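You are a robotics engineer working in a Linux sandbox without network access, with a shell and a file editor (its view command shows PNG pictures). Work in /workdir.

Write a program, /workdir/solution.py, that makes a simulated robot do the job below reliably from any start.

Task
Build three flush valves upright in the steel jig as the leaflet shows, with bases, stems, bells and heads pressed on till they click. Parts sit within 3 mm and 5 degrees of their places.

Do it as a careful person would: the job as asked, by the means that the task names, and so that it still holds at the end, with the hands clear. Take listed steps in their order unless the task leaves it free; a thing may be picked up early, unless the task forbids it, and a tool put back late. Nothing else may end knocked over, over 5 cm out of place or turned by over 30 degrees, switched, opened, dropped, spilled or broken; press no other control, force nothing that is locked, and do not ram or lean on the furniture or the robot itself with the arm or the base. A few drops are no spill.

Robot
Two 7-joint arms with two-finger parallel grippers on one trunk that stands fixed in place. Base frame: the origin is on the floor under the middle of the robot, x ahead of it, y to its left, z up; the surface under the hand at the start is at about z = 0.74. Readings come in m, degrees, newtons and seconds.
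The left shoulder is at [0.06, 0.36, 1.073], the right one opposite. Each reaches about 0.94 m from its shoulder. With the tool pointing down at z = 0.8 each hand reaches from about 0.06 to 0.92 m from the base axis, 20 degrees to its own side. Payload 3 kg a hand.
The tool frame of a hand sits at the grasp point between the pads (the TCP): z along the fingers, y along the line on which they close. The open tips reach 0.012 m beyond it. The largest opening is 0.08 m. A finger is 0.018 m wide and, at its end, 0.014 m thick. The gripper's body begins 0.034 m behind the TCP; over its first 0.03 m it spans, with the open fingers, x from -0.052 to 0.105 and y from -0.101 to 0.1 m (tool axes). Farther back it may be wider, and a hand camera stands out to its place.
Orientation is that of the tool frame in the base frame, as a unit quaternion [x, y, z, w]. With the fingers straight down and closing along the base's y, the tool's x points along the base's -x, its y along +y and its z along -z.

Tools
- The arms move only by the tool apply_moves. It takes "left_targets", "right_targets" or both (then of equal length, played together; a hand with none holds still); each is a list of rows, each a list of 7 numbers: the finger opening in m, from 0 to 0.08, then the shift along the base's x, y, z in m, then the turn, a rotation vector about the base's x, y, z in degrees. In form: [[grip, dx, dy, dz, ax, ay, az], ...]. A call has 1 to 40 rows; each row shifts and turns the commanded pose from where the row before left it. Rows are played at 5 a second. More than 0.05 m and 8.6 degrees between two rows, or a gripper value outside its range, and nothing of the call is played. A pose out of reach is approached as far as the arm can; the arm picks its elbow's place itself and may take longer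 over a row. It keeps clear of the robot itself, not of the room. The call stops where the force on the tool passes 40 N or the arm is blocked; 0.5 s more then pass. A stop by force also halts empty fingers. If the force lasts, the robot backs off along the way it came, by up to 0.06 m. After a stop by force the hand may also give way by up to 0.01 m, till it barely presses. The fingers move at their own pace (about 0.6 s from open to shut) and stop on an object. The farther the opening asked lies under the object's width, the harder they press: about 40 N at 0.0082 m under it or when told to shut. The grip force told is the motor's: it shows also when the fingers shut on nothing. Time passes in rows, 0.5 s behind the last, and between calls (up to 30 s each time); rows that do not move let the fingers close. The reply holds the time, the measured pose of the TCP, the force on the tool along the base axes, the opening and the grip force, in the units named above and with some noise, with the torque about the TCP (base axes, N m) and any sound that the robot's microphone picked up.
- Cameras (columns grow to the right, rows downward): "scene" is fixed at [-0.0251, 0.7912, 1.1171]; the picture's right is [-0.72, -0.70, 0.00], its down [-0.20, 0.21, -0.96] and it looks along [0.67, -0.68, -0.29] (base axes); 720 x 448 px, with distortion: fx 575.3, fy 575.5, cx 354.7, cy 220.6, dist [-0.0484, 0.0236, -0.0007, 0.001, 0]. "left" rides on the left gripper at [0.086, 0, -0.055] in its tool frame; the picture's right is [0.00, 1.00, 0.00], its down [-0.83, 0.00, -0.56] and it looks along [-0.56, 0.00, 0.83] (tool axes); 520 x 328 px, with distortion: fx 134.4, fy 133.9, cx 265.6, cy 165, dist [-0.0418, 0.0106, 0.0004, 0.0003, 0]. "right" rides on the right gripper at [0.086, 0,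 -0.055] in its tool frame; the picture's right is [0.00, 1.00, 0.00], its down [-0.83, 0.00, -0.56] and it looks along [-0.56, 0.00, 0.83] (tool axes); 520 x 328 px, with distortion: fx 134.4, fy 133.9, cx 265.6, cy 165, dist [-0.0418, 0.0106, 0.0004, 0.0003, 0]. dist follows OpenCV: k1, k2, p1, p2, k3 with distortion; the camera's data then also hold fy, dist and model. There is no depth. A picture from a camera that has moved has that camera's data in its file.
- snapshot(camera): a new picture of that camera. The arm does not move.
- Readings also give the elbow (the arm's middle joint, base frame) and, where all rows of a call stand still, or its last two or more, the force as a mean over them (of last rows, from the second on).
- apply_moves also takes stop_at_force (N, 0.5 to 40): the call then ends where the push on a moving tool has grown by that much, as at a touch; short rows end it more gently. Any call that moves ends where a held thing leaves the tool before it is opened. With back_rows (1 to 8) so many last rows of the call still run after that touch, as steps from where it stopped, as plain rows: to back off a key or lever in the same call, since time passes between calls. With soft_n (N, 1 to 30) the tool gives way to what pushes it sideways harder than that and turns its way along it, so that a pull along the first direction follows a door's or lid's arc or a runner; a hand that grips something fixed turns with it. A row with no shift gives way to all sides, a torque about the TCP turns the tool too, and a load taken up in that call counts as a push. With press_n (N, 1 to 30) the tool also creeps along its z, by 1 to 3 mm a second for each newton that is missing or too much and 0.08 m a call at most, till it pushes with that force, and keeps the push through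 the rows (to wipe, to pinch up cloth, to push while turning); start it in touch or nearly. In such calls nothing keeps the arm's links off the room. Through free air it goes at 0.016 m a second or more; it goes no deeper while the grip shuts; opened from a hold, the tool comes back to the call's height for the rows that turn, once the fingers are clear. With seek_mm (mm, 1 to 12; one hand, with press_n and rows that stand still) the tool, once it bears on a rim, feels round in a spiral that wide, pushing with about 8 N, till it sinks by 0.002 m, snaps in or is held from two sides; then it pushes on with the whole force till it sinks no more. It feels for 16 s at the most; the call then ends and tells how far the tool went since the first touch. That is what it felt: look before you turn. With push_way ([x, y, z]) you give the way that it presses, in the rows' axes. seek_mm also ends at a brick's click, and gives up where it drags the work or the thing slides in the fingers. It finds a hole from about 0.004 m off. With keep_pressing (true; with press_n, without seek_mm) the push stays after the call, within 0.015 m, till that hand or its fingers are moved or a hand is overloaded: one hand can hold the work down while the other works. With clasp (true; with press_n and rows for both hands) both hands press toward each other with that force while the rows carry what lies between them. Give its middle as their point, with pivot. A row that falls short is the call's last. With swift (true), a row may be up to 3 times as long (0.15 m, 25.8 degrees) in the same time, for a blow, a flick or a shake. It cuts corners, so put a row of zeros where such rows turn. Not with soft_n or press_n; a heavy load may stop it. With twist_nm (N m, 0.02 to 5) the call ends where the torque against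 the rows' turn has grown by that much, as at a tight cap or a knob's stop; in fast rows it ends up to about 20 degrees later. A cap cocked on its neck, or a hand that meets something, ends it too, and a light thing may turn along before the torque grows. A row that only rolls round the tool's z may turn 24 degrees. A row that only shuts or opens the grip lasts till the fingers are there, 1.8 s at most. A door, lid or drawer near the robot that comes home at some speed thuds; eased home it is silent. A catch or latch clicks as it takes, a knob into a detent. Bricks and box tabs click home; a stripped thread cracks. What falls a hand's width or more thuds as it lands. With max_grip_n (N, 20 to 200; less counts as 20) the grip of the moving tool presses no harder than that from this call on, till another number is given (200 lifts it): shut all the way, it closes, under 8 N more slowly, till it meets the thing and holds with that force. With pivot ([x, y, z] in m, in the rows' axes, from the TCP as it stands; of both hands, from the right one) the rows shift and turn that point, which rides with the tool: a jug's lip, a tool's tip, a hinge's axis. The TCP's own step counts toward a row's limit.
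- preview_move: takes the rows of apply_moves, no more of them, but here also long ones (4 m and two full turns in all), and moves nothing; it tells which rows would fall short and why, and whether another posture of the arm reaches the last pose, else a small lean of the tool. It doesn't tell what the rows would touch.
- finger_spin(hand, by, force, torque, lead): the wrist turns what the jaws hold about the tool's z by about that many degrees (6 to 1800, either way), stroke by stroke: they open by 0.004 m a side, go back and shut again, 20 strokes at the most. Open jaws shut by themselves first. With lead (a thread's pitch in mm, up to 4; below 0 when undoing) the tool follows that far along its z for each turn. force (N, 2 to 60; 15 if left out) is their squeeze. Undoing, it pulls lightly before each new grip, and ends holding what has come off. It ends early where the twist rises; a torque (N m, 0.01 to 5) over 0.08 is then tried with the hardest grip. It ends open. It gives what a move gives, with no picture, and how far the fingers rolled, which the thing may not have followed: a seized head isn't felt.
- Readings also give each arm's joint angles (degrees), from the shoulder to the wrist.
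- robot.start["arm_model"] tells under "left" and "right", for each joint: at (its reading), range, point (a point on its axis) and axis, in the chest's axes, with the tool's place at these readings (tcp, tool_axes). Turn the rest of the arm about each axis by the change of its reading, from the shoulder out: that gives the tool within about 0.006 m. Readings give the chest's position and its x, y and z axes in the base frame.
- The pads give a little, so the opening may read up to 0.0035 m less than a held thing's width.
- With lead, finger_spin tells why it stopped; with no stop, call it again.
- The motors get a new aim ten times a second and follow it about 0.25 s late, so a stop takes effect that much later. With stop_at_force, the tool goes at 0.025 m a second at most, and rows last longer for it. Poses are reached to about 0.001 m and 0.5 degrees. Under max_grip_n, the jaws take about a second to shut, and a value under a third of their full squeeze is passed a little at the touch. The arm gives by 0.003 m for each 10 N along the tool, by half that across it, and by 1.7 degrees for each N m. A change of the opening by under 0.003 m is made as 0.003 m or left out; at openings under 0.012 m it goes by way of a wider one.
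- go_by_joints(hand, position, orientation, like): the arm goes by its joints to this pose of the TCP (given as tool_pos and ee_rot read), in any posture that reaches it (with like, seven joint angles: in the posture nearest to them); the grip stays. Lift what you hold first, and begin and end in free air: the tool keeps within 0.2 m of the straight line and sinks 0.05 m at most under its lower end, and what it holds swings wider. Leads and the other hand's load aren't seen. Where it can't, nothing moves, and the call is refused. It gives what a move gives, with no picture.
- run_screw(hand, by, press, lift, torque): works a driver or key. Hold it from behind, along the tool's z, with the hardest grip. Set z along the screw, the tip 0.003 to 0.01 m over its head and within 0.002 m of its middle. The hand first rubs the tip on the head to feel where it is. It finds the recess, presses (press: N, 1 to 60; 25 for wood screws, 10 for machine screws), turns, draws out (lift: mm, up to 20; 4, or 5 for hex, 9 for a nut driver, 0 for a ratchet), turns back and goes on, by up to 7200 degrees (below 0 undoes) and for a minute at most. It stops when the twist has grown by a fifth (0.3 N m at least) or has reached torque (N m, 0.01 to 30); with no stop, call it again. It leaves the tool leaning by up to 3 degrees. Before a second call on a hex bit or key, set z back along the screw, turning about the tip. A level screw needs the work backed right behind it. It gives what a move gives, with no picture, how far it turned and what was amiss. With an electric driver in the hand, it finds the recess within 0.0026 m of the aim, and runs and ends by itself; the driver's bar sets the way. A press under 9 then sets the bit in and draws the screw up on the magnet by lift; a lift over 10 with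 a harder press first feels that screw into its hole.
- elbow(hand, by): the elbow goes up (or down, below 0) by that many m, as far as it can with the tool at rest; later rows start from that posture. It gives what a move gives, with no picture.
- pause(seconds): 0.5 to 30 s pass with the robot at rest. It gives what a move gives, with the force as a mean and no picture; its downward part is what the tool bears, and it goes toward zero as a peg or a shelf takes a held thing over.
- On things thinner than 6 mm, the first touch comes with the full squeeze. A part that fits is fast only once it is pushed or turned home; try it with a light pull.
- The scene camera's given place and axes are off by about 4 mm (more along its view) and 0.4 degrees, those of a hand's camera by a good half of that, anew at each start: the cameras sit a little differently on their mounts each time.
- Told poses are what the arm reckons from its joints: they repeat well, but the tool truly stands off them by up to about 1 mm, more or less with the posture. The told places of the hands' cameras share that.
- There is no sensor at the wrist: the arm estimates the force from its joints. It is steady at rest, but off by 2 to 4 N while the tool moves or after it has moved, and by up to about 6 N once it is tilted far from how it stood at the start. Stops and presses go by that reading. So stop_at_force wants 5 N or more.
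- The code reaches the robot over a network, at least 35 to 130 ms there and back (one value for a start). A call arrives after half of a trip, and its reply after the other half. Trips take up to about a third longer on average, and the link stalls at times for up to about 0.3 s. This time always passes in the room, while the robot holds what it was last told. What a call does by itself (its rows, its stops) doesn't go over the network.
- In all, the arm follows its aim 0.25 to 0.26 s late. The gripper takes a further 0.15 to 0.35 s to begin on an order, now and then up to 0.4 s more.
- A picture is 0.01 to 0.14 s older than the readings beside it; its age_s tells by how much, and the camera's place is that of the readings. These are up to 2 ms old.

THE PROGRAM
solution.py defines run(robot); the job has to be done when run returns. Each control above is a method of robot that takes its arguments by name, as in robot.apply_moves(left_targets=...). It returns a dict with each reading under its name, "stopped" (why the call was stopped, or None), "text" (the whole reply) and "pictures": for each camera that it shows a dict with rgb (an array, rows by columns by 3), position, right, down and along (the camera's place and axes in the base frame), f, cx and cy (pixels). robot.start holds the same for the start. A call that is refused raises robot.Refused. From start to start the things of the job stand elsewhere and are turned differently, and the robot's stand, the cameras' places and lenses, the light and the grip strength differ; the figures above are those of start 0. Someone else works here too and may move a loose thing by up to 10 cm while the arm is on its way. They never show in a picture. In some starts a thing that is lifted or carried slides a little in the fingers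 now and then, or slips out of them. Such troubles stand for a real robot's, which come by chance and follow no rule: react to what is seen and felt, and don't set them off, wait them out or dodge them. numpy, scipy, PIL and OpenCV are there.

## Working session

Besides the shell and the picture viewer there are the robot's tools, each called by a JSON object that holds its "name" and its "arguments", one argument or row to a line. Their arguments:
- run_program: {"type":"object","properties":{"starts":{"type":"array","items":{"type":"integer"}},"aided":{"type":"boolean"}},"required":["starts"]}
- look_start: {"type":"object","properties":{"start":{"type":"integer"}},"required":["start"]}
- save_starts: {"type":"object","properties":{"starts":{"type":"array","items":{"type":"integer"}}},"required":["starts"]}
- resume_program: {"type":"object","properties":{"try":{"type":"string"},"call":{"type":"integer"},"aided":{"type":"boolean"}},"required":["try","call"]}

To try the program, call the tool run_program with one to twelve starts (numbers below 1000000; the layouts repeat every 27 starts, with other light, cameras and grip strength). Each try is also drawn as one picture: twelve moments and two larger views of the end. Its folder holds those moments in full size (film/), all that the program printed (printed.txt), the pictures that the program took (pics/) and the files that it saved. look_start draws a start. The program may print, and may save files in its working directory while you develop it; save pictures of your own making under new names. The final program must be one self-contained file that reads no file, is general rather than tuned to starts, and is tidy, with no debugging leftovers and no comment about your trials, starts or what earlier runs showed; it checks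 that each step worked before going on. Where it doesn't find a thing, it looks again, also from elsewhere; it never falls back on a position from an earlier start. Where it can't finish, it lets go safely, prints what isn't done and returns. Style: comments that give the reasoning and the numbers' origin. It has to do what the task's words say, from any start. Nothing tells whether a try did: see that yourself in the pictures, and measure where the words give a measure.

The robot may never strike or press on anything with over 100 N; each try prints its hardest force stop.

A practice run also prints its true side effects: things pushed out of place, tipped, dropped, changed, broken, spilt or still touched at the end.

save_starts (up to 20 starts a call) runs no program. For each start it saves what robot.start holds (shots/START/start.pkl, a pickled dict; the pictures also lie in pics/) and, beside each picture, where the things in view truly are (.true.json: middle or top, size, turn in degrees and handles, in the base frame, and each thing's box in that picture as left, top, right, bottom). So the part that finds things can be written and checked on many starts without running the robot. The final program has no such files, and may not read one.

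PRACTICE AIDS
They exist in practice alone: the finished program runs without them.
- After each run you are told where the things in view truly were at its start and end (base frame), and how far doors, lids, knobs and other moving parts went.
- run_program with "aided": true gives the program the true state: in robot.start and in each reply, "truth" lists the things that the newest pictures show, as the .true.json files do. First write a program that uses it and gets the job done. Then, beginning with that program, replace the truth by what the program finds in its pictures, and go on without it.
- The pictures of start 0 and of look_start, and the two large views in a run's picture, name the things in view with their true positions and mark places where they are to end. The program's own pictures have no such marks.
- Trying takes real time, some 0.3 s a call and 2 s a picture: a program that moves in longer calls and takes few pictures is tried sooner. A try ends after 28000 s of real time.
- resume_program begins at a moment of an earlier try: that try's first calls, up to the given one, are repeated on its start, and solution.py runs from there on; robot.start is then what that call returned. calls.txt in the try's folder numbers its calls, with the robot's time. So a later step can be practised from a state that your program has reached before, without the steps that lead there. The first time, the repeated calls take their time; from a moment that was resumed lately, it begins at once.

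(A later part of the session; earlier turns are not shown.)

```bash
cd /workdir && cat src/g_grasp.py src/l_plan.py
```

```text
# ---------------------------------------------------------------- the hand and its grasps

def balls(xs, ys, zs, radius):
    return [(*centre, radius) for centre in itertools.product(xs, ys, zs)]


# The gripper without its fingers as balls (x, y, z, radius in mm, tool axes): palm, sides, camera, its strut, wrist.
PALM = np.array(balls((-11, 11), np.linspace(-93, 93, 15), [-44], 8) + balls([0], np.linspace(-79, 79, 9), [-60], 22)
                + balls([0], np.linspace(-76, 76, 7), [-86], 27) + balls((-13, 13), (-95, 95), (-60, -80, -100), 9)
                + balls([-36], [0], (-61, -73), 18) + [(94, 0, -68, 20), (75, 0, -82, 13), (57, 0, -91, 12), (40, 0, -97, 12)]
                + [(0, -95, -120, 16), (0, 58, -133, 34)] + balls([0], [0], (-130, -165, -200), 48)) * MM
FINGER = np.array(balls((-4.5, 4.5), (4.5, 9.5), (7.5, -3), 4.5) + [(0, 13, -15, 10), (0, 15, -28, 12)]) * MM
PALM_GAP = 3 * MM                               # kept between the gripper's body and anything else


def hand_balls(gap):
    """The whole gripper at an opening, or at each of many."""
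    finger = FINGER + np.multiply.outer(gap, [0, 0.5, 0, 0])[..., None, :]
    palm = np.broadcast_to(PALM + [0, 0, 0, PALM_GAP], np.shape(gap) + PALM.shape)
    return np.concatenate([palm, finger, finger * [1, -1, 1, 1]], -2)


def moved(T, spheres):
    """Balls carried by poses."""
    centres = carry(T, spheres[..., :3])
    return np.concatenate([centres, np.broadcast_to(spheres[..., 3:], centres.shape[:-1] + (1,))], -1)


def grasp(width, height, pitch, cost, short=0, spin=0, x=0, play=18, roll=0):
    """The tool in a part's frame. Pitch 0 comes from the top; above 0 the camera is on the side of the foot.

    The TCP stays `short` mm before the point (x, 0, height), so that the palm clears a thick part."""
    R = turn(Z, spin) @ turn(Y, -pitch) @ DOWN @ turn(Z, roll)
    return pose((np.array([x, 0, height]) - short * R[:, 2]) * MM, R), width * MM, cost, min((width + play) * MM, OPEN)


def both(*pitches):
    return sorted({sign * pitch for pitch in pitches for sign in (-1, 1)})


def grasp_table(kind, grasps):
    """Those of the grasps that keep the palm off the part itself."""
    T, width, cost, opening = map(np.array, zip(*grasps))
    palm = moved(T, PALM)
    free = (kind.distance(palm[..., :3], True) - palm[..., 3]).min(1) > 2 * MM
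    return SimpleNamespace(pose=T[free], width=width[free], cost=cost[free], opening=opening[free])


GRASPS = {kind: grasp_table(kind, grasps) for kind, grasps in {
    # Flat parts are pinched by the rim with the very tips, so that they can be let go close above their seats.
    WASHER: [grasp(64, 13, 0, 0)] + [grasp(64, 0.5, p, 1.5, 12) for p in both(25)],
    SEAL: [grasp(58, 10.5, 0, 0), grasp(58, 12.7, 0, 1)] + [grasp(58, -1.5, p, 1.5, 12) for p in both(25)],
    # A base is held by its top ring, the fingers against the flange; by its tail only to lay it over.
    BASE: [grasp(67, 89, 0, 0)] + [grasp(67, 85, p, 2, 4) for p in both(90)] + [grasp(67, 85, p, 2.5, 7) for p in both(78)]
          + [grasp(46, 22, p, 4) for p in both(120, 140, 160)],
    STEM: [grasp(24, 214, 0, 0.2)]
          + [grasp(24, h, p, 0.3 + abs(h - 115) / 130 + short / 12, short) for h in range(102, 230, 18) for short in (1, 6)
             for p in both(30, 45, 60, 75, 90, 105, 120, 135)]
          + [grasp(54, h, p, 0.3 + (short - 2) / 8, short) for h in (44, 58, 72) for short in (2, 8) for p in both(45, 60, 75, 90, 105, 120, 135)]
          + [grasp(61, 56, 90, 2, 27, play=14, roll=roll) for roll in (-90, 90)],       # by the float's end faces, to fetch it from afar
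    BELL: [grasp(67, 94, p, abs(p) / 100) for p in both(0, 20, 40)]
          + [grasp(67, h, p, abs(h - 75) / 100, 6) for h in (45, 60, 75, 88) for p in both(60, 67, 75, 82, 90, 105, 120)],
    # A head is held by its sleeve beside the loop; one that lies on its side, across sleeve and loop.
    HEAD: [grasp(31, h, p, abs(p) / 60 + abs(s) / 60 + (h - 17) / 6, 0, s + flip)
           for h in (17, 22) for p in both(0, 20, 40, 140) for s in both(0, 30) for flip in (0, 180)]
          + [grasp(62, 15, p, 2, short, s, 16) for p in both(75, 90, 110, 135) for s in both(74, 106) for short in (3.5, 6)],
}.items()}


class World:
    """Everything that a hand must keep clear of."""

    def __init__(self):
        self.things, self.arms, self.floor, self.wall = [Thing(BODY, pose(TABLE * Z))], [], TABLE, np.inf
        self.shunned = []                       # tool poses that led to trouble

    def without(self, *things):
        other = copy.copy(self)
        other.things = [thing for thing in self.things if thing not in things]
        return other

    def including(self, *things):
        other = copy.copy(self)
        other.things = self.things + list(things)
        return other

    def clearance(self, spheres, own=None):
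        """Least distance of each set of balls (..., n, 4) from the bench, the wall, the things and the other arm."""
        points, radii = spheres[..., :3].reshape(-1, 3), spheres[..., 3].ravel()
        d = np.minimum(points[:, 2] - self.floor, self.wall - points[:, 0])
        squares = dot(points, points)
        bodies = [(t.middle, t.shape.radius, t) for t in self.things] + [(*arm.bounds(), arm) for arm in self.arms if arm is not own]
        for middle, radius, body in bodies:
            near = np.flatnonzero(squares - points @ (2 * middle) + middle @ middle < (radius + radii + 0.04) ** 2)
            if len(near):
                d[near] = np.minimum(d[near], body.distance(points[near], radii[near] + 0.04))
        return np.minimum((d - radii).reshape(spheres.shape[:-1]).min(-1), 0.04)
# ---------------------------------------------------------------- planning

FREE_AIR = 0.025                                # clearance for the fast moves by joints
SPINS = turn(Z, np.arange(0, 360, 10))
ELBOW_ROOM = Shape("elbow room", [Turned([0, 0, 170, 0, 170, 200, 0, 200])], 50)


def tightness(clearance):
    return 2 * np.clip(1 - clearance / 0.014, 0, 1) ** 2


def best_postures(arm, world, T, tries=4):
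    """The easiest collision-free posture for each pose, and its cost; infinite where there is none."""
    q, reached = arm.postures(T, tries)
    cost = np.full(reached.shape, np.inf)
    free = world.clearance(arm.links(q[reached]), arm)
    cost[reached] = np.where(free > 0.008, arm.strain(q[reached]) + tightness(free / 2), np.inf)
    return q[np.arange(len(T)), cost.argmin(1)], cost.min(1)


def holds(arm, world, kind, place, table=None, like=None):
    """All ways for the open hand to stand around a part at a place, the cheapest first. `world` is without the part.

    With `like`, only the grasps that these other holds use are tried."""
    table = table or GRASPS[kind]
    spins = pose(np.zeros(3), SPINS if kind.round else SPINS[:1])
    number = np.arange(len(table.pose)) if like is None else np.unique([hold.number for hold in like])
    number, T = np.repeat(number, len(spins)), (place @ spins @ table.pose[number, None]).reshape(-1, 4, 4)
    keep = (axis(T)[:, 2] < 0.1) & (norm(pos(T) - 0.21 * axis(T) - arm.points[0]) < 0.81) & (moved(T, PALM[-12:])[..., 2].min(1) > TABLE + 0.015)
    if not keep.any():
        return []
    number, T = number[keep], T[keep]
    hand = moved(T, hand_balls(table.opening)[number])
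    palm, fingers = world.clearance(hand[:, :len(PALM)], arm), world.clearance(hand[:, len(PALM):], arm)
    keep = (palm > 0) & (fingers > 0.2 * MM)
    if not keep.any():
        return []
    number, T = number[keep], T[keep]
    q, cost = best_postures(arm, world, T)
    cost += (tightness(palm) + (1.2 if kind in (STEM, BELL) else 0.5) * tightness(2 * fingers))[keep] + table.cost[number] / 2
    failures = sum((norm(pos(T) - pos(bad)) < 0.02) & (np.sum(rot(T) * rot(bad), (1, 2)) > 2.8) for bad in world.shunned)     # within 25 degrees
    cost += np.where(failures < 2, 2 * failures, np.inf)
    return [Hold(arm, world, Thing(kind, place), table, number[i], T[i], q[i], cost[i]) for i in np.argsort(cost) if cost[i] < np.inf]


class Hold:
    """The hand around a part, with its ways from there into free air."""

    def __init__(self, arm, world, part, table, number, T, q, cost):
        self.arm, self.world, self.part, self.number, self.pose, self.q, self.cost = arm, world, part, number, T, q, cost
        self.width, self.opening, self.grip = table.width[number], table.opening[number], inv(T) @ part.pose

    def empty(self):
        """The open hand comes and goes above the part's top, so that it clears the part even if that has been moved."""
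        top = min(TABLE + 0.15, (moved(self.part.pose, self.part.shape.skin) @ [0, 0, 1, 1]).max() + 0.03)
        return way_out(self.arm, self.world.including(self.part), self.pose, self.q, self.opening, empty_leads(self.pose), over=top)

    def lifting(self):
        return way_out(self.arm, self.world, self.pose, self.q, self.width, loaded_leads(self.pose, self.part.pose), self.load)

    def lowering(self):
        return way_out(self.arm, self.world, self.pose, self.q, self.width, [[0.02 * Z]], self.load, snug=True)

    @property
    def load(self):
        return moved(self.grip, self.part.shape.skin)

    @property
    def to_take(self):
        """The cost with the ways in and out; infinite where one is barred."""
        return self.cost + self.empty.cost + self.lifting.cost if self.empty and self.lifting else np.inf

    @property
    def to_put(self):
        return self.cost + self.empty.cost + self.lowering.cost if self.empty and self.lowering else np.inf


def way_out(arm, world, T, q, gap, leads, load=None, snug=False, over=TABLE):
    """The cheapest way from a tool pose into free air: along one of the leads, then straight up, if possible to `over`.

    `load` are the balls of a held part, which may not get deeper into anything than it starts, unless it is `snug` in a seat."""
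    best, lowest = None, (moved(T, hand_balls(gap)) @ [0, 0, 1, -1]).min()
    for rank, lead in enumerate(leads):
        corners = np.cumsum([np.zeros(3), *lead, 0.3 * Z], 0)
        shifts = np.vstack([np.zeros(3)] + [np.linspace(a, b, int(norm(b - a) / 0.013) + 2)[1:] for a, b in zip(corners, corners[1:])])
        path = shifted(T, shifts)
        hand = world.clearance(moved(path, hand_balls(gap)), arm)
        part = hand if load is None else world.clearance(moved(path, load), arm)
        sound = (hand > min(hand[0], MM) - 0.7 * MM) & (snug | (part > min(part[0], 0) - 2.5 * MM))
        past_lead = np.arange(len(path)) >= np.argmin(norm(shifts - corners[-2]))
        free = np.where(np.logical_and.accumulate(sound) & past_lead, np.minimum(hand, part), -1)
        low = 0.02 * np.maximum(over - lowest - shifts[:, 2], 0)
        count = 1 + np.argmax(np.minimum(free, FREE_AIR + 3 * MM) - low)
        if free[count - 1] < 0.012:
            continue
        track, reached = (a[0] for a in arm.follow(path[None, :count], q[None]))
        links = world.clearance(arm.links(track), arm)
        free = np.where(reached & np.logical_and.accumulate(links > 0.005), np.minimum(free[:count], links), -1)
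        end = np.argmax(np.minimum(free, FREE_AIR) - low[:count])
        if free[end] < 0.012:
            continue
        cost = 0.4 * rank + 0.5 * tightness(hand[min(3, end):end + 1].min()) + tightness(free[end] / 2) + arm.strain(track[:end + 1]).max() - arm.strain(q)
        if best is None or cost < best.cost:
            turning = [shifted(T, c) for c in corners[1:-1] if norm(c - shifts[end]) > 1e-6]
            best = SimpleNamespace(poses=turning + [path[end]], q=track[end], cost=cost)
        if best.cost < 0.4 * (rank + 1):
            break
    return best


def empty_leads(T):
    """Open fingers slide off a part along their own length, or slanting upward."""
    slant = unit(Z - dot(Z, axis(T, 1)) * axis(T, 1))
    return [[-0.06 * axis(T)], [0.06 * unit(slant - axis(T))], [0.06 * slant], [-0.11 * axis(T)]]


def loaded_leads(T, place):
    """A part is lifted straight up; one that lies under or against something is first drawn out."""
    level = unit(axis(place) * [1, 1, 0])
    if norm(axis(place)[:2]) < 0.15:
        return [[0.02 * Z]]
    across = np.cross(Z, level)
    return [[0.02 * Z], [0.05 * unit(Z - axis(T))]] + [[0.008 * Z, length * way] for length in (0.06, 0.13) for way in (-level, level, across, -across)]


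def route(arm, world, start, goal, load, rounds=1):
    """Postures from start to goal with free joint moves between them, staying low; None if there are none."""
    def free(q):
        return np.minimum(world.clearance(moved(arm.forward(q)[0], load), arm), world.clearance(arm.links(q), arm))

    def sound(q):
        """Near an end that is itself tight, less room has to do."""
        return free(q) >= np.minimum(FREE_AIR, (tight + 0.03 * np.abs(q[:, None] - stops[:2]).max(2)).min(1))

    @functools.cache
    def passable(i, k):
        line = np.linspace(stops[i], stops[k], int(np.abs(stops[i] - stops[k]).max() / 0.03) + 2)
        return sound(line[::4]).all() and sound(line).all()

    def shortest():
        """The shortest chain of stops; its legs are checked only once they are wanted."""
        height = pos(arm.forward(stops)[0])[:, 2] - TABLE
        costs = cdist(stops, stops) + 3 * (height + height[:, None]) + 0.3
        for _ in range(300):
            before, legs = dijkstra(costs, indices=1, return_predecessors=True)[1], [(0, 0)]
            if before[0] < 0:
                break
            while legs[-1][1] != 1:
                legs.append((legs[-1][1], before[legs[-1][1]]))
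            barred = next((leg for leg in legs[1:] if not passable(*leg)), None)
            if barred is None:
                return [stops[k] for _, k in legs[1:]]
            costs[barred] = costs[barred[::-1]] = np.inf
        return None

    stops = np.array([start, goal])
    tight = free(stops) - 3 * MM
    if passable(0, 1):
        return [goal]

    # Stops are sought where the arm has just been, above both ends and the middle, and scattered about all these.
    seeds = np.array([start, goal, (start + goal) / 2, arm.home])
    track, reached = arm.follow(shifted(arm.forward(seeds)[0][:, None], np.outer(np.arange(14) * 0.025, Z)), seeds)
    likely = np.vstack([seeds[2:], *arm.trail[-8:], track[:, 1::2][reached[:, 1::2]]])
    for spread in (0.25, 0.35, 0.5, 0.35, 0.5)[:rounds]:
        more = np.vstack([likely, arm.rng.choice(likely, 70) + arm.rng.normal(0, spread, (70, 7))])
        more = more[((more > arm.low + 0.15) & (more < arm.high - 0.15)).all(1)]
        stops = np.vstack([stops[:2], more[sound(more)]])
        passable.cache_clear()
        if way := shortest():
            return way
    return None


def plan_move(picks, places, limit=np.inf):
    """The best pair of holds that takes a part from one place to another with a single grasp, or None."""
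    def by_grasp(side):
        groups = {}
        for hold in side:
            groups.setdefault(hold.number, []).append(hold)
        return groups

    places = by_grasp(places)
    options = [(pick.cost + place.cost, 0.15 * np.abs(pick.q - place.q).max(), pick, place)
               for number, group in by_grasp(picks).items() for pick in group[:4] for place in places.get(number, [])[:4]]
    best, tried = None, set()
    for least, swing, pick, place in sorted(options, key=lambda option: sum(option[:2])):
        if least + swing > limit - 0.3 or len(tried) > 80:
            break
        tried |= {pick, place} if pick.to_take < np.inf else {pick}
        if pick.to_take < limit and (cost := pick.to_take + place.to_put + swing) < limit:
            if route(pick.arm, pick.world, pick.lifting.q, place.lowering.q, np.vstack([hand_balls(pick.width), pick.load])):
                best, limit = SimpleNamespace(pick=pick, place=place, cost=cost), cost
    return best


def free_places(kind, world, spots, arm):
    """Ways to put a part down on the bare bench at these spots, the roomiest and handiest first."""
    turns = turn(Z, np.arange(0, 360, 15))
    poses = (pose(spots[:, None, None], turns[:, None]) @ np.array(kind.lays)).reshape(-1, 4, 4)
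    things = world.without()
    things.floor = -np.inf
    body = moved(poses, kind.core)
    inside = np.minimum(body[..., :2] - spots[:, :2].min(0), spots[:, :2].max(0) - body[..., :2]).min((1, 2))
    keep = (things.clearance(body) > 0.015) & (inside > -0.01)
    poses, body = poses[keep], body[keep]
    elbow_room = things.clearance(body * [1, 1, 0, 0] + [0, 0, TABLE + 0.1, 0.06])
    handy = np.abs(norm((body[..., :3].mean(1) - arm.points[0])[:, :2]) - 0.53)
    lying = 1 - axis(poses)[:, 2]
    risk = 0.05 * lying + (2 + 2 * lying) * np.maximum(0.05 - inside[keep], 0)         # of rolling or toppling off the bench
    order = np.argsort(handy - 4 * elbow_room + risk)
    return distinct(kind, poses[order], 150, 0.02 + 0.3 * kind.radius)


class Planner:
    """Chooses the next move among the things of a world. The idle arm is taken to be parked."""

    def __init__(self, world, loose, spots):
        self.arms, self.world, self.loose, self.spots = world.arms, world.without(), loose, spots
        self.world.arms = []

    def place_held(self, arm, goals):
        """A hold at the first of the goals that the arm can reach with the part as it now sits in the fingers."""
        table = SimpleNamespace(pose=inv(arm.held.pose)[None], width=[arm.gap], cost=np.zeros(1), opening=np.array([arm.held.opening]))
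        for goal in goals:
            for hold in sorted(holds(arm, self.world, arm.held.shape, goal, table)[:8], key=lambda hold: hold.to_put):
                if hold.to_put < np.inf and route(arm, self.world, arm.q, hold.lowering.q, arm.load()):
                    return hold
        return None

    def direct(self, parts, goal, world=None):
        """The best move of one of these parts straight to the goal."""
        world, best = world or self.world, None
        for arm in self.arms:
            places = holds(arm, world.without(*parts), parts[0].shape, goal) if parts else []
            for part in parts if places else ():
                move = plan_move(holds(arm, world.without(part), part.shape, part.pose), places, best.cost if best else np.inf)
                if move:
                    best, best.part = move, part
        return best

    @staticmethod
    def picks(arm, world, part):
        """Some holds by which the part can be lifted."""
        found = holds(arm, world.without(part), part.shape, part.pose)
        return list(itertools.islice((hold for hold in found[:80] if hold.to_take < np.inf), 25))

    def aside(self, part, goal=None, avoid=()):
        """A move of the part to a free place on the bench: one from which it can go to the goal, if that is given."""
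        around, moves = self.world.without(part), []
        for arm in self.arms:
            picks, count = self.picks(arm, self.world, part), len(moves)
            for place in free_places(part.shape, self.world.including(*avoid), self.spots, arm) if picks else ():
                move = plan_move(picks, holds(arm, around, part.shape, place, like=picks))
                onward = move and (goal is None or self.direct([Thing(part.shape, place)], goal, around))
                if onward:
                    move.part, move.cost = part, move.cost + (0 if goal is None else onward.cost) + 0.2 * (len(moves) - count)
                    moves.append(move)
                    if len(moves) == count + 4:
                        break
        return min(moves, key=lambda move: move.cost, default=None)

    def unblock(self, part):
        """A move that takes a neighbour out of the way of the hand that is to pick up the part."""
        def free(gone):
            return any(self.picks(arm, self.world.without(*gone), part) for arm in self.arms)

        gone = sorted((other for other in self.loose if other is not part and norm(other.middle - part.middle) < 0.3),
                      key=lambda other: -norm(other.middle - part.middle))
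        if not free(gone):
            return None
        for other in list(gone):
            if free(rest := [thing for thing in gone if thing is not other]):
                gone = rest
        around_part = Thing(ELBOW_ROOM, pose(part.middle * [1, 1, 0] + TABLE * Z))
        return next(filter(None, (self.aside(other, avoid=[around_part]) for other in gone[::-1])), None)

    def towards(self, parts, goal):
        """The next move that gets one of the parts nearer to the goal, and whether it arrives."""
        if move := self.direct(parts, goal):
            return move, True
        steps = itertools.chain((self.aside(part, goal) for part in parts), map(self.unblock, parts), map(self.aside, parts))
        return next(filter(None, steps), None), False
```

{"name": "run_program", "arguments": {
  "starts": [115,116,117,118,119,120],
  "aided": true
}}

```text
start 115: the program ran to its end; ended at 1221 s after 841 calls; force stops 0; side effects: none; picture: runs/036_start115/film.png
truly, at the start (base frame, m): outlet washer middle [0.567, 0.377, 0.759], turned -90.0 degrees; disc seal middle [0.669, 0.377, 0.76], turned -90.0 degrees; outlet washer middle [0.567, 0.28, 0.759], turned -90.0 degrees; disc seal middle [0.669, 0.28, 0.76], turned -90.0 degrees; outlet washer middle [0.567, 0.183, 0.759], turned -90.0 degrees; disc seal middle [0.669, 0.183, 0.76], turned -90.0 degrees; outlet base middle [0.775, 0.377, 0.787], turned -90.0 degrees; overflow stem middle [0.874, -0.353, 0.764], turned 147.0 degrees; valve bell middle [0.534, -0.109, 0.776], turned -149.0 degrees; lifting head middle [0.584, -0.224, 0.76], turned 6.0 degrees; outlet base middle [0.775, 0.28, 0.787], turned -65.0 degrees; overflow stem middle [0.781, -0.36, 0.866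], turned -90.0 degrees; valve bell middle [0.669, -0.36, 0.805], turned -50.0 degrees; lifting head middle [0.559, -0.366, 0.76], turned -90.0 degrees; outlet base middle [0.775, 0.183, 0.787], turned -40.0 degrees; overflow stem middle [0.8, -0.496, 0.765], turned 121.0 degrees
truly, at the end (base frame, m): outlet washer middle [0.69, 0.07, 0.801], turned -141.0 degrees; disc seal middle [0.691, -0.04, 0.812], turned -162.0 degrees; outlet washer middle [0.691, -0.04, 0.801], turned -90.0 degrees; disc seal middle [0.689, -0.151, 0.812], turned -101.0 degrees; outlet washer middle [0.69, -0.15, 0.801], turned -99.0 degrees; disc seal middle [0.689, 0.069, 0.812], turned -64.0 degrees; outlet base middle [0.69, -0.15, 0.797], turned -10.0 degrees; overflow stem middle [0.691, -0.04, 0.928], turned -71.0 degrees; valve bell middle [0.69, 0.07, 0.89], turned 26.0 degrees; lifting head middle [0.689, -0.167, 1.034], turned -91.0 degrees; outlet base middle [0.691, -0.04, 0.797], turned -115.0 degrees; overflow stem middle [0.689, 0.069, 0.928], turned -39.0 degrees; valve bell middle [0.69, -0.15, 0.89], turned -20.0 degrees; lifting head middle [0.689, 0.053, 1.034], turned -90.0 degrees; outlet base middle [0.69, 0.07, 0.797], turned -9.0 degrees; overflow stem middle [0.689, -0.151, 0.928], turned -124.0 degrees
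Not this time: the seal slipped out of the fingers.
All three valves are built.

start 116: the program ran to its end; ended at 1073 s after 772 calls; force stops 0; side effects: none; picture: runs/036_start116/film.png
truly, at the start (base frame, m): outlet washer middle [0.417, 0.377, 0.759], turned -90.0 degrees; disc seal middle [0.519, 0.377, 0.76], turned -90.0 degrees; outlet washer middle [0.417, 0.28, 0.759], turned -90.0 degrees; disc seal middle [0.519, 0.28, 0.76], turned -90.0 degrees; outlet washer middle [0.417, 0.183, 0.759], turned -90.0 degrees; disc seal middle [0.519, 0.183, 0.76], turned -90.0 degrees; outlet base middle [0.625, 0.377, 0.787], turned -90.0 degrees; overflow stem middle [0.631, -0.263, 0.866], turned -90.0 degrees; valve bell middle [0.415, -0.128, 0.776], turned -179.0 degrees; lifting head middle [0.356, -0.245, 0.76], turned -129.0 degrees; outlet base middle [0.625, 0.28, 0.787], turned -65.0 degrees; overflow stem middle [0.698, -0.359, 0.763], turned 30.0 degrees; valve bell middle [0.551, -0.383, 0.782], turned -85.0 degrees; lifting head middle [0.409, -0.366, 0.76], turned -90.0 degrees; outlet base middle [0.625, 0.183, 0.787], turned -40.0 degrees; overflow stem middle [0.644, -0.504, 0.768], turned -68.0 degrees
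truly, at the end (base frame, m): disc seal middle [0.539, 0.07, 0.812], turned 165.0 degrees; outlet washer middle [0.54, -0.039, 0.801], turned -137.0 degrees; disc seal middle [0.54, -0.039, 0.812], turned -150.0 degrees; outlet washer middle [0.541, -0.15, 0.801], turned -110.0 degrees; disc seal middle [0.539, -0.151, 0.812], turned -69.0 degrees; outlet base middle [0.54, -0.039, 0.797], turned -177.0 degrees; overflow stem middle [0.539, 0.07, 0.928], turned -91.0 degrees; valve bell middle [0.54, 0.07, 0.89], turned 62.0 degrees; lifting head middle [0.539, 0.054, 1.034], turned -92.0 degrees; outlet base middle [0.541, -0.15, 0.797], turned -125.0 degrees; overflow stem middle [0.54, -0.039, 0.928], turned -59.0 degrees; valve bell middle [0.54, -0.039, 0.89], turned -126.0 degrees; lifting head middle [0.54, -0.167, 1.034], turned -90.0 degrees; outlet base middle [0.54, 0.07, 0.797], turned -100.0 degrees; overflow stem middle [0.54, -0.151, 0.928], turned -39.0 degrees; valve bell middle [0.541, -0.15, 0.89], turned -112.0 degrees
All three valves are built.

start 117: the program ran to its end; ended at 1249 s after 858 calls; force stops 1, the hardest at 48 N; side effects: none; picture: runs/036_start117/film.png
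truly, at the start (base frame, m): outlet washer middle [0.519, 0.286, 0.759], turned -91.0 degrees; disc seal middle [0.621, 0.285, 0.76], turned -91.0 degrees; outlet washer middle [0.517, 0.189, 0.759], turned -91.0 degrees; disc seal middle [0.619, 0.188, 0.76], turned -91.0 degrees; outlet washer middle [0.516, 0.092, 0.759], turned -91.0 degrees; disc seal middle [0.618, 0.091, 0.76], turned -91.0 degrees; outlet base middle [0.727, 0.283, 0.787], turned -91.0 degrees; overflow stem middle [0.728, -0.368, 0.866], turned -91.0 degrees; valve bell middle [0.616, -0.367, 0.805], turned -91.0 degrees; lifting head middle [0.485, -0.32, 0.76], turned 84.0 degrees; outlet base middle [0.725, 0.186, 0.787], turned -66.0 degrees; overflow stem middle [0.922, -0.452, 0.763], turned -73.0 degrees; valve bell middle [0.615, -0.464, 0.805], turned -51.0 degrees; lifting head middle [0.488, -0.479, 0.76], turned -29.0 degrees; outlet base middle [0.724, 0.089, 0.787], turned -41.0 degrees; overflow stem middle [0.669, -0.68, 0.765], turned 140.0 degrees
truly, at the end (base frame, m): outlet washer middle [0.641, -0.029, 0.801], turned -81.0 degrees; disc seal middle [0.639, -0.139, 0.812], turned -171.0 degrees; outlet washer middle [0.641, -0.25, 0.801], turned -121.0 degrees; disc seal middle [0.64, -0.029, 0.812], turned -121.0 degrees; outlet washer middle [0.64, -0.139, 0.801], turned -151.0 degrees; disc seal middle [0.64, -0.25, 0.812], turned -142.0 degrees; outlet base middle [0.64, -0.139, 0.797], turned -129.0 degrees; overflow stem middle [0.64, -0.029, 0.928], turned -62.0 degrees; valve bell middle [0.641, -0.25, 0.89], turned -101.0 degrees; lifting head middle [0.64, -0.266, 1.034], turned -92.0 degrees; outlet base middle [0.641, -0.029, 0.797], turned -126.0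 degrees; overflow stem middle [0.64, -0.25, 0.928], turned -28.0 degrees; valve bell middle [0.64, -0.139, 0.89], turned -151.0 degrees; lifting head middle [0.64, -0.156, 1.034], turned -91.0 degrees; outlet base middle [0.641, -0.25, 0.797], turned 19.0 degrees; overflow stem middle [0.64, -0.139, 0.928], turned 28.0 degrees
Not this time: a move was stopped (stopped in row 9 (right hand): the force on the tool passed its limit at 48 N (the readings are from after the stop); the commanded pose is now the measured one).
All three valves are built.

start 118: the program ran to its end; ended at 1420 s after 948 calls; force stops 1, the hardest at 40 N; side effects: ws basket was pushed out of place; picture: runs/036_start118/film.png
truly, at the start (base frame, m): outlet washer middle [0.509, 0.421, 0.759], turned -85.0 degrees; disc seal middle [0.61, 0.429, 0.76], turned -85.0 degrees; outlet washer middle [0.516, 0.325, 0.759], turned -85.0 degrees; disc seal middle [0.618, 0.333, 0.76], turned -85.0 degrees; outlet washer middle [0.524, 0.228, 0.759], turned -85.0 degrees; disc seal middle [0.626, 0.236, 0.76], turned -85.0 degrees; outlet base middle [0.716, 0.438, 0.787], turned -85.0 degrees; overflow stem middle [0.731, -0.213, 0.866], turned -90.0 degrees; valve bell middle [0.619, -0.213, 0.805], turned -90.0 degrees; lifting head middle [0.488, -0.079, 0.754], turned 167.0 degrees; outlet base middle [0.724, 0.341, 0.787], turned -60.0 degrees; overflow stem middle [0.856, -0.404, 0.78], turned 0.0 degrees; valve bell middle [0.619, -0.31, 0.805], turned -50.0 degrees; lifting head middle [0.447, -0.385, 0.758], turned -52.0 degrees; outlet base middle [0.731, 0.244, 0.787], turned -35.0 degrees; overflow stem middle [0.813, -0.312, 0.764], turned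 167.0 degrees
truly, at the end (base frame, m): disc seal middle [0.639, 0.008, 0.812], turned -115.0 degrees; disc seal middle [0.639, 0.121, 0.812], turned -85.0 degrees; disc seal middle [0.639, -0.099, 0.812], turned -96.0 degrees; outlet base middle [0.64, -0.099, 0.797], turned -150.0 degrees; overflow stem middle [0.639, 0.121, 0.928], turned -81.0 degrees; valve bell middle [0.589, -0.191, 0.805], turned -68.0 degrees; lifting head middle [0.639, 0.105, 1.034], turned -90.0 degrees; outlet base middle [0.64, 0.121, 0.797], turned -80.0 degrees; overflow stem middle [0.75, -0.177, 0.834], turned -10.0 degrees; valve bell middle [0.64, 0.01, 0.89], turned -33.0 degrees; lifting head middle [0.447, -0.385, 0.758], turned -52.0 degrees; outlet base middle [0.64, 0.01, 0.797], turned -36.0 degrees; overflow stem middle [0.64, 0.009, 0.928], turned -37.0 degrees; valve bell middle [0.64, 0.121, 0.89], turned 121.0 degrees; lifting head middle [0.64, -0.007, 1.034], turned -90.0 degrees
Not this time: a move was stopped (stopped in row 6 (right hand): the force on the tool passed its limit at 40 N (the readings are from after the stop); the commanded pose is now the measured one).
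While clearing up: the stem slipped out of the fingers.
Not this time: the arm fell short.
Not this time: the arm fell short.
Not this time: the fingers met something on the way to the stem.
Valve 3 from the left lacks its stem, bell, head.

start 119: the program ran to its end; ended at 1195 s after 856 calls; force stops 0; side effects: none; picture: runs/036_start119/film.png
truly, at the start (base frame, m): outlet washer middle [0.41, 0.423, 0.759], turned -87.0 degrees; disc seal middle [0.512, 0.429, 0.76], turned -87.0 degrees; outlet washer middle [0.416, 0.326, 0.759], turned -87.0 degrees; disc seal middle [0.518, 0.332, 0.76], turned -87.0 degrees; outlet washer middle [0.422, 0.229, 0.759], turned -87.0 degrees; disc seal middle [0.524, 0.235, 0.76], turned -87.0 degrees; outlet base middle [0.618, 0.435, 0.787], turned -87.0 degrees; overflow stem middle [0.631, -0.213, 0.866], turned -90.0 degrees; valve bell middle [0.409, -0.023, 0.776], turned 122.0 degrees; lifting head middle [0.353, -0.216, 0.76], turned 136.0 degrees; outlet base middle [0.624, 0.338, 0.787], turned -62.0 degrees; overflow stem middle [0.732, -0.3, 0.764], turned 72.0 degrees; valve bell middle [0.519, -0.31, 0.805], turned -50.0 degrees; lifting head middle [0.338, -0.387, 0.756], turned 111.0 degrees; outlet base middle [0.629, 0.241, 0.787], turned -37.0 degrees; overflow stem middle [0.645, -0.463, 0.767], turned -106.0 degrees
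truly, at the end (base frame, m): outlet washer middle [0.541, 0.12, 0.801], turned 174.0 degrees; disc seal middle [0.542, 0.121, 0.812], turned -77.0 degrees; outlet washer middle [0.541, 0.01, 0.801], turned -115.0 degrees; disc seal middle [0.54, 0.009, 0.812], turned 172.0 degrees; outlet washer middle [0.54, -0.1, 0.801], turned -108.0 degrees; disc seal middle [0.54, -0.1, 0.812], turned 173.0 degrees; outlet base middle [0.541, 0.01, 0.797], turned -166.0 degrees; overflow stem middle [0.542, 0.121, 0.928], turned -48.0 degrees; valve bell middle [0.541, 0.12, 0.89], turned 47.0 degrees; lifting head middle [0.541, 0.104, 1.034], turned -91.0 degrees; outlet base middle [0.54, -0.1, 0.797], turned -141.0 degrees; overflow stem middle [0.54, 0.009, 0.928], turned -60.0 degrees; valve bell middle [0.541, 0.01, 0.89], turned 0.0 degrees; lifting head middle [0.54, -0.116, 1.034], turned -91.0 degrees; outlet base middle [0.541, 0.12, 0.797], turned -36.0 degrees; overflow stem middle [0.54, -0.1, 0.928], turned -169.0 degrees
Not this time: the stem is not where it was put.
Not this time: the bell is not where it was.
All three valves are built.

start 120: the program ran to its end; ended at 1094 s after 786 calls; force stops 0; side effects: none; picture: runs/036_start120/film.png
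truly, at the start (base frame, m): outlet washer middle [0.513, 0.428, 0.759], turned -89.0 degrees; disc seal middle [0.615, 0.429, 0.76], turned -89.0 degrees; outlet washer middle [0.514, 0.331, 0.759], turned -89.0 degrees; disc seal middle [0.616, 0.332, 0.76], turned -89.0 degrees; outlet washer middle [0.515, 0.234, 0.759], turned -89.0 degrees; disc seal middle [0.617, 0.235, 0.76], turned -89.0 degrees; outlet base middle [0.721, 0.43, 0.787], turned -89.0 degrees; overflow stem middle [0.741, -0.226, 0.866], turned -89.0 degrees; valve bell middle [0.473, -0.048, 0.776], turned 140.0 degrees; lifting head middle [0.461, -0.26, 0.76], turned -119.0 degrees; outlet base middle [0.722, 0.333, 0.787], turned -64.0 degrees; overflow stem middle [0.839, -0.283, 0.765], turned 88.0 degrees; valve bell middle [0.63, -0.325, 0.805], turned -49.0 degrees; lifting head middle [0.52, -0.333, 0.76], turned -89.0 degrees; outlet base middle [0.723, 0.236, 0.787], turned -39.0 degrees; overflow stem middle [0.6, -0.539, 0.764], turned 143.0 degrees
truly, at the end (base frame, m): outlet washer middle [0.641, 0.12, 0.801], turned -29.0 degrees; disc seal middle [0.641, 0.12, 0.812], turned -141.0 degrees; disc seal middle [0.641, -0.1, 0.812], turned -50.0 degrees; outlet washer middle [0.641, 0.01, 0.801], turned -99.0 degrees; disc seal middle [0.641, 0.009, 0.812], turned -120.0 degrees; outlet base middle [0.641, -0.1, 0.797], turned -103.0 degrees; overflow stem middle [0.641, 0.12, 0.928], turned -61.0 degrees; valve bell middle [0.641, 0.12, 0.89], turned 38.0 degrees; lifting head middle [0.641, 0.104, 1.034], turned -91.0 degrees; outlet base middle [0.641, 0.01, 0.797], turned -83.0 degrees; overflow stem middle [0.641, 0.009, 0.928], turned -41.0 degrees; valve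 bell middle [0.641, 0.01, 0.89], turned -9.0 degrees; lifting head middle [0.641, -0.007, 1.034], turned -89.0 degrees; outlet base middle [0.641, 0.12, 0.797], turned -39.0 degrees; overflow stem middle [0.641, -0.1, 0.928], turned -19.0 degrees; valve bell middle [0.641, -0.1, 0.89], turned -148.0 degrees
Not this time: the head is not where it was.
All three valves are built.
```

```bash
cd /workdir; cat tr.sh; cat devtail.py; ./tr.sh 036 118 6 3 | cut -c1-330 | head -120
```

```text
#!/bin/bash
# tr.sh RUN START [before] [after]: log lines around troubles
grep -n -B${3:-4} -A${4:-1} -E "TROUBLE|CRASH|REFUSED" runs/$(printf %03d $1)_start$2/log.txt | cut -d- -f2- | cut -c1-175
import time, pickle
np.set_printoptions(precision=1,suppress=True,linewidth=220)
DEV=SimpleNamespace(t0=time.time(),n=0,truth=[],clock=0,log=open('log.txt','w'),calls=0,reply={},tries='',bench=None)
_run=run
_bi=Bench.__init__
def _binit(self,robot): _bi(self,robot); DEV.bench=self
Bench.__init__=_binit
def run(robot):
    def wrap(name):
        f=getattr(robot,name)
        def g(**k):
            DEV.calls+=1
            try: r=f(**k)
            except robot.Refused as e: DEV.calls-=1; note('REFUSED',name,str(e)[:100],np.array(k.get('position',0))*1e3,np.array(k.get('like',0))); raise
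            t=r.get('truth')
            if t: DEV.truth=t['things'] if isinstance(t,dict) else t
            if name!='snapshot': DEV.reply=r; DEV.clock=r.get('clock',0)
            h=[x for x in r['text'].split('\n') if 'heard' in x]
            if h: note('HEARD',name[:5],h[0][6:])
            if r['stopped'] and 'changed by as much' not in r['stopped']: note('STOPPED',name,r['stopped'][:200])
            return r
        setattr(robot,name,g)
    for n in('snapshot','apply_moves','go_by_joints','pause'): wrap(n)
    DEV.robot=robot
    try: _run(robot)
    except Exception:
        import traceback; print(traceback.format_exc()[-700:]); note('CRASH',traceback.format_exc())
    note('end','real %d s'%(time.time()-DEV.t0))
def terr(t):
    c=[x for x in DEV.truth if t.shape.name in x['name']]
    if not c: return ''
    x=min(c,key=lambda x:norm(t.middle-x['centre'])); return 'err%s/%d'%((t.middle-x['centre'])*1e3,x['tilt']) if norm(t.middle-x['centre'])<.1 else ''
def draw(view,things,k=1.5):
    im=cv2.resize(view.rgb[:,:,::-1],None,fx=k,fy=k,interpolation=cv2.INTER_CUBIC)
    for t in things:
        for v,p,tg in visible_edges(t,[view],things+[a.hand for a in DEV.bench.arms if a.held]):
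            P=carry(t.pose,p);o,s,*_=view.measure(P,tg@rot(t.pose).T,2*MM)
            for u,oo,ss in zip(view.project(P)[1],o,s):
                cv2.circle(im,tuple(np.round(((u+.5)*k-.5)*16).astype(int)),12,(0,255,0) if abs(oo)<1 and ss>1.2 else (0,0,255),-1,cv2.LINE_AA,4)
    return im
def state(views=(),things=(),**more):
    b=DEV.bench; T=lambda t:(t.shape.name,t.pose)
    return dict(world=[T(t) for t in b.world.things],loose=[T(t) for t in b.loose],things=[T(t) for t in things],truth=DEV.truth,call=DEV.calls,
      arms={a.side:dict(q=a.q,pose=a.pose,gap=a.gap,held=a.held and T(a.held),error=a.mount.error,expected=a.mount.expected,doubt=a.mount.doubt,bench=np.median(a.mount.bench)) for a in b.arms},
      views=[dict(told=v.told,focal=v.focal,centre=v.centre,dist=v.dist,png=cv2.imencode('.png',v.rgb)[1],open=np.packbits(v.open),error=v.mount.error,bench=np.median(v.mount.bench)) for v in views],**more)
def save(tag,views,things,show=-1,**more):
    DEV.n+=1; cv2.imwrite('d%03d_%s.jpg'%(DEV.n,tag),draw(views[show],things)); pickle.dump(state(views,things,**more),open('s%03d.pkl'%DEV.n,'wb')); return '#%d'%DEV.n
def delta(A,B,R=np.eye(3)): return np.r_[(pos(A)-pos(B))@R*1e3,np.degrees(rotvec(rot(A)@rot(B).T))@R]
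def gd(h):
    T=inv(h.grip); return '%s h%d p%d%s'%(h.arm.side,T[2,3]*1e3,-np.sign(T[2,0]+1e-9)*angle(-Z,axis(T)),'E'*int(abs(T[2,1])>.5))
def sup(t): return 'sup %.2f/%d'%(t.support,t.seen)
def unspun(t,ref): return pose(pos(t.pose),frame(axis(t.pose),axis(ref,0))) if t.shape.round else t.pose
def note(tag,*a):
    if tag=='survey':
        b=a[0]; out=[(t.shape.name,round(float(t.support),2)) for t in b.loose if t.support<.5],len(b.loose),'jig',pos(b.jig.pose)[:2]*1e3,*[(x.mount.error-x.mount.expected)*[1e3,1e3,1e3,57,57,57] for x in b.arms]
    elif tag=='plan':
        p,arr=a; pickle.dump(state(),open('plan%04d.pkl'%DEV.calls,'wb'))
        out=('none',) if p is None else ('-----',p.part.shape.name,gd(p.pick),'cost %.1f'%p.cost,'' if arr else 'ASIDE to %s'%(p.place.part.middle[:2]*1e3),p.part.middle*1e3,'call %d real %d s'%(DEV.calls,time.time()-DEV.t0))
    elif tag=='seen':
        job,part,views,planned,latest,count=a
        out=save(tag,views,[part],prior=planned),part.shape.name,'sup %.2f %.2f/%d'%(part.support,latest,count),delta(unspun(part,planned),planned),terr(part),DEV.tries
    elif tag=='grip':
        arm,part,T=a; out='gap %.1f'%(arm.gap*1e3),arm.squeeze,delta(arm.pose,T),arm.force
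    elif tag=='tries':
        best,t=a
        alt=[x for x in t if apart(x.shape,x.pose,best.pose)>.002 and (x is t[0] or x.support>best.support-.04)]
        DEV.tries='L '*(best is not t[0])+' '.join('%s%.2f@%d'%('*'*(x is t[0]),x.support,apart(x.shape,x.pose,best.pose)*1e3) for x in alt[:3]); return
    elif tag=='held':
        arm,part,views=a; out=save(tag,views,[part],prior=arm.part.pose),part.shape.name,sup(part),delta(inv(arm.pose)@unspun(part,arm.part.pose),arm.held.pose),terr(part),DEV.tries,'W'*(len(views)-1)
    elif tag=='sight':
        arm,seen,part,views,shift=a; out=sup(seen),shift[:2]*1e3,terr(seen),'| held',delta(inv(arm.pose)@part.pose,arm.held.pose),terr(part),*[(v.mount.error-v.mount.expected)[:3]*1e3 for v in views[1:]]
    elif tag in('above','touch','press'):
        arm,seat=a; P=arm.pose@arm.held.pose; out=arm.held.shape.name,(pos(P)-pos(seat))*1e3,'F',arm.force,'STOP' if DEV.reply['stopped'] else ''
    elif tag=='placed':
        arm,part,views,seat=a; out=save(tag,views,[part],prior=seat),part.shape.name,sup(part),delta(unspun(part,seat),seat),terr(part)
    elif tag=='inspect':
        part,views,off=a; out=save(tag,views,[part]),part.shape.name,sup(part),off*1e3,'tilt %.1f'%angle(axis(part.pose),Z),terr(part)
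    elif tag=='head':
        part,views,seat=a; out=save(tag,views,[part]),sup(part),delta(part.pose,seat),terr(part),DEV.tries
    elif tag=='post':
        arm,h=a; out=('parked',) if arm.parked else ('dist %d'%(norm(pos(arm.pose@CAMERA)-pos(h.part.pose))*1e3),'along %.2f'%dot(unit(pos(arm.pose@CAMERA)-pos(h.part.pose)),axis(h.pose,1)))
    elif tag=='furniture':
        t,probe=a; out=t.shape.name,sup(probe),delta(probe.pose,t.pose)[[0,1,5]]
    elif tag=='check':
        part,probe,views=a
        if probe.support>.5 and apart(part.shape,part.pose,probe.pose)<.003: return
        out=part.shape.name,sup(probe),'moved %.1f'%(apart(part.shape,part.pose,probe.pose)*1e3),terr(probe)
    elif tag=='found':
        part,views=a; v=nearest(views,part.middle,1) or views; out=save(tag,views,[part],views.index(v[0])),part.shape.name,sup(part),part.middle*1e3,'tilt %d'%angle(axis(part.pose),Z),terr(part)
    elif tag=='trouble':
        job,t=a; pickle.dump(state(),open('trouble%04d.pkl'%DEV.calls,'wb')); out='TROUBLE',t,'call',DEV.calls,pos(job.arm.pose)*1e3
    else: out=a
    print('%d'%DEV.clock,tag,*out,file=DEV.log,flush=True)grep: runs/030_start118/log.txt: No such file or directory
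```

View /workdir/runs/036_start118/film.png

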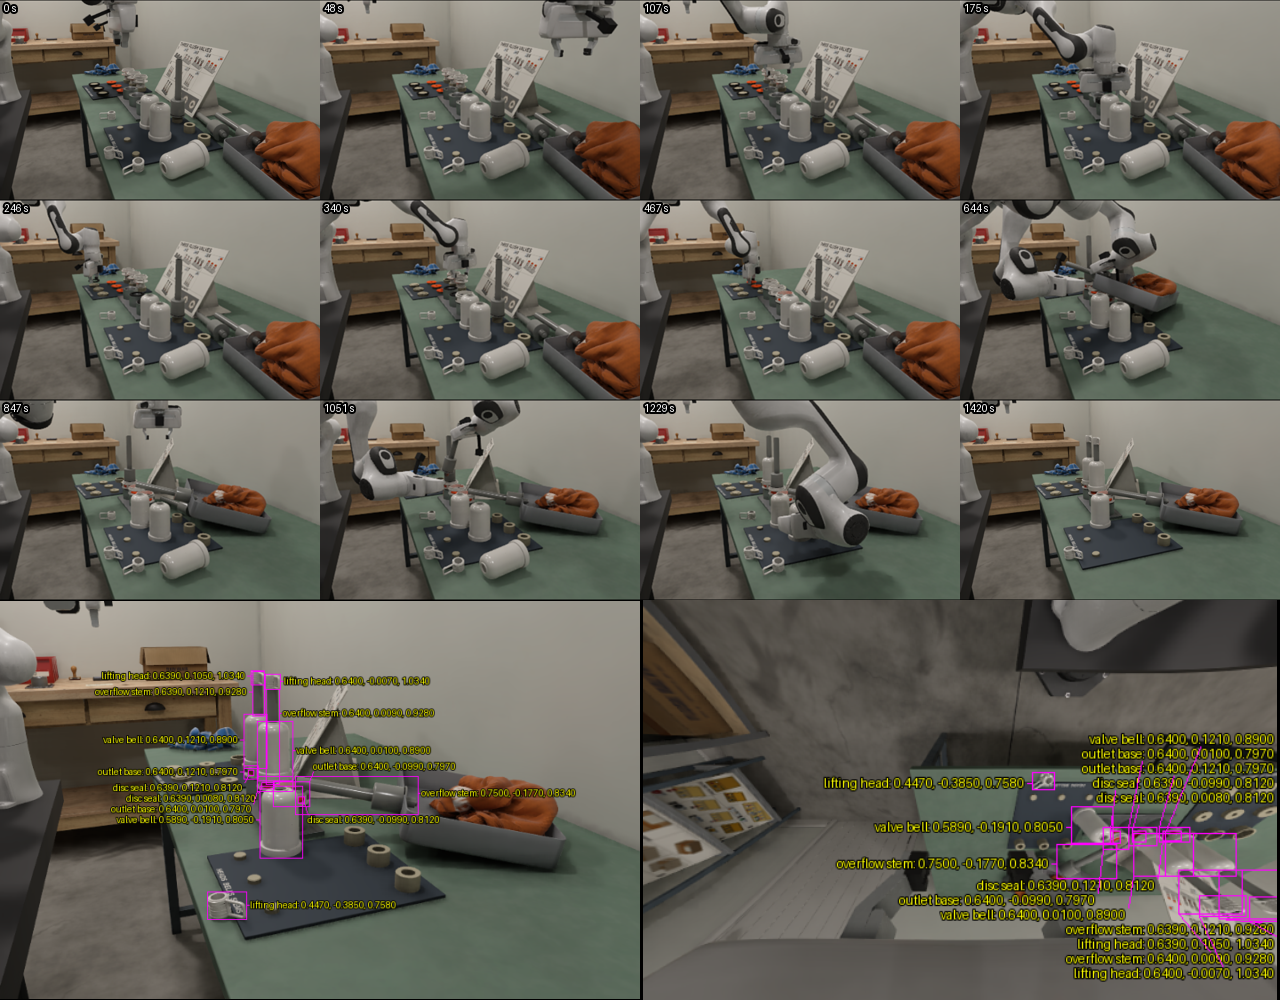

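```bash
cd /workdir && ./tr.sh 36 118 16 3 | cut -c1-250 | head -90; ls runs/036_start118/film
```

```text
579 held #56 stem sup 0.61/211 [-1.1 -0.2  0.1  0.  -0.3  0. ] err[-0.9 -1.   1.1]/0  W
579 sight sup 0.57/137 [0.  0.4] err[-1.2  1.2  0.1]/0 | held [-1.4 -0.1  0.6  0.1 -0.   0. ] err[-1.4  0.2  0.4]/0 [-1.2  1.  -0.4]
581 above stem [ 0.  -0.1 11.2] F [-0.5  1.  -0.6] 
583 touch stem [ 0.2 -0.   2.4] F [ 0.  -0.3  0.9] STOP
587 press stem [1.3 1.5 1.1] F [-0.6 -0.6  1.6] STOP
592 HEARD apply  snap
592 press stem [ 3.9  0.9 -0.2] F [-0.7 -1.6 -0.2] STOP
600 plan ----- stem right h72 p75 cost 1.5  [ 854.1 -402.3  780.1] call 440 real 766 s
607 seen #57 stem sup 0.68 0.68/111 [-0.1 -0.1  0.   0.   0.  -0.2] err[0.4 1.6 0.1]/90 
610 seen #58 stem sup 0.69 0.64/101 [-0.1 -0.1  0.1 -0.   0.  -0.3] err[0.6 1.6 0.1]/90 
613 seen #59 stem sup 0.69 0.61/91 [-0.3 -0.2  0.1 -0.   0.  -0.3] err[0.6 1.5 0.1]/90 
621 grip gap 52.5 29.7 [-0.4 -0.4  0.3 -0.2 -0.2 -0. ] [ 0.3 -0.8 -0.1]
626 held #60 stem sup 0.49/64 [-4.9  0.2 12.1 -0.1 -8.6  0.1] err[ 3.1  4.2 -7.9]/73 L *0.22@22 0.45@5 
637 post dist 213 along 0.83
639 held #61 stem sup 0.12/143 [-0.1 -0.  -0.   0.  -0.1 -0. ] err[ 25.6 -26.9  42.6]/70 0.15@3 0.16@17 0.15@13 W
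643 STOPPED apply_moves stopped in row 6 (right hand): the force on the tool passed its limit at 40 N (the readings are from after the stop); the commanded pose is now the mea
129:643 trouble TROUBLE a move was stopped (stopped in row 6 (right hand): the force on the tool passed its limit at 40 N (the readings are from after the stop); the commanded
653 held #62 stem sup 0.18/64 [-0.  0. -0. -0.  0.  0.] err[ 25.7 -23.7  51. ]/71 0.19@5 0.16@6 0.21@2 
656 held #63 stem sup 0.17/64 [-0.  -0.  -0.1  0.   0.1 -0. ] err[ 25.8 -22.7  51.1]/71 0.16@2 0.21@3 0.22@4 
659 STOPPED go_by_joints stopped (right hand): the held thing left the tool; the commanded pose is now the measured one
221.6  960.2]
686 furniture right mat sup 0.72/901 [-0.8  0.5  0. ]
686 check bell sup 0.12/565 moved 1.2 err[ 27.7 -20.6   2. ]/0
686 check stem sup 0.11/699 moved 3.4 
686 found #64 bell sup 0.68/581 [ 588.5 -188.6  806.6] tilt 0 err[-1.5  2.4  1.6]/0
686 found #65 stem sup 0.34/575 [792.1 -81.  763.3] tilt 92 err[-0.9  3.  -1.7]/92
686 found #66 stem sup 0.33/397 [613.6  12.8 782.3] tilt 108 
726 furniture right mat sup 0.75/877 [-0.2 -0.4  0. ]
726 found #67 stem sup 0.31/668 [775.6 -85.7 777.5] tilt 96 err[-17.4  -1.7  12.5]/92
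726 found #68 stem sup 0.23/457 [638.6 -76.  930.9] tilt 12 
760 found #69 stem sup 0.58/57 [1007.5  -53.6  794.2] tilt 106 
760 found #70 stem sup 0.47/180 [1019.3  -73.7  804.3] tilt 110 
800 found #71 stem sup 0.41/591 [791.5 -81.  762. ] tilt 93 err[-1.5  3.  -3. ]/92
830 check stem sup 0.00/0 moved 0.0 
830 found #72 stem sup 0.51/612 [792.  -81.4 767.1] tilt 93 err[-1.   2.6  2.1]/92
830 plan ----- stem right h56 p-89E cost 3.8 ASIDE to [ 535.3 -654.6] [792.  -81.4 767.1] call 583 real 1484 s
145.2  862.5]
856 plan ----- stem right h56 p-89E cost 5.8 ASIDE to [ 535.3 -654.6] [792.  -81.4 767.1] call 589 real 1616 s
144.1  860.7]
870 plan ----- stem right h56 p-89E cost 6.1 ASIDE to [ 532.6 -651.8] [792.  -81.4 767.1] call 593 real 1699 s
884 seen #73 stem sup 0.43 0.43/97 [-0.  -6.2 -0.1  0.   0.   0.6] err[ -3.3   1.1 -13.9]/82 L *0.22@6
887 seen #74 stem sup 0.38 0.29/97 [-0.5 -6.4 -0.3  0.1  0.1  0.5] err[ -7.4   3.  -19.9]/78 L *0.26@6 0.34@5
151.4  833.5]
916 check stem sup 0.21/610 moved 8.4 err[-13.6   2.7 -20.1]/77
916 found #75 stem sup 0.39/641 [800.9 -88.6 795.4] tilt 71 err[-2.1  2.4  6.4]/77
953 found #76 stem sup 0.40/251 [1043.7 -124.7  810.3] tilt 56 
00_0s.png
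01_48s.png
02_107s.png
03_175s.png
04_246s.png
05_340s.png
06_467s.png
07_644s.png
08_847s.png
09_1051s.png
10_1229s.png
11_1420s.png
```

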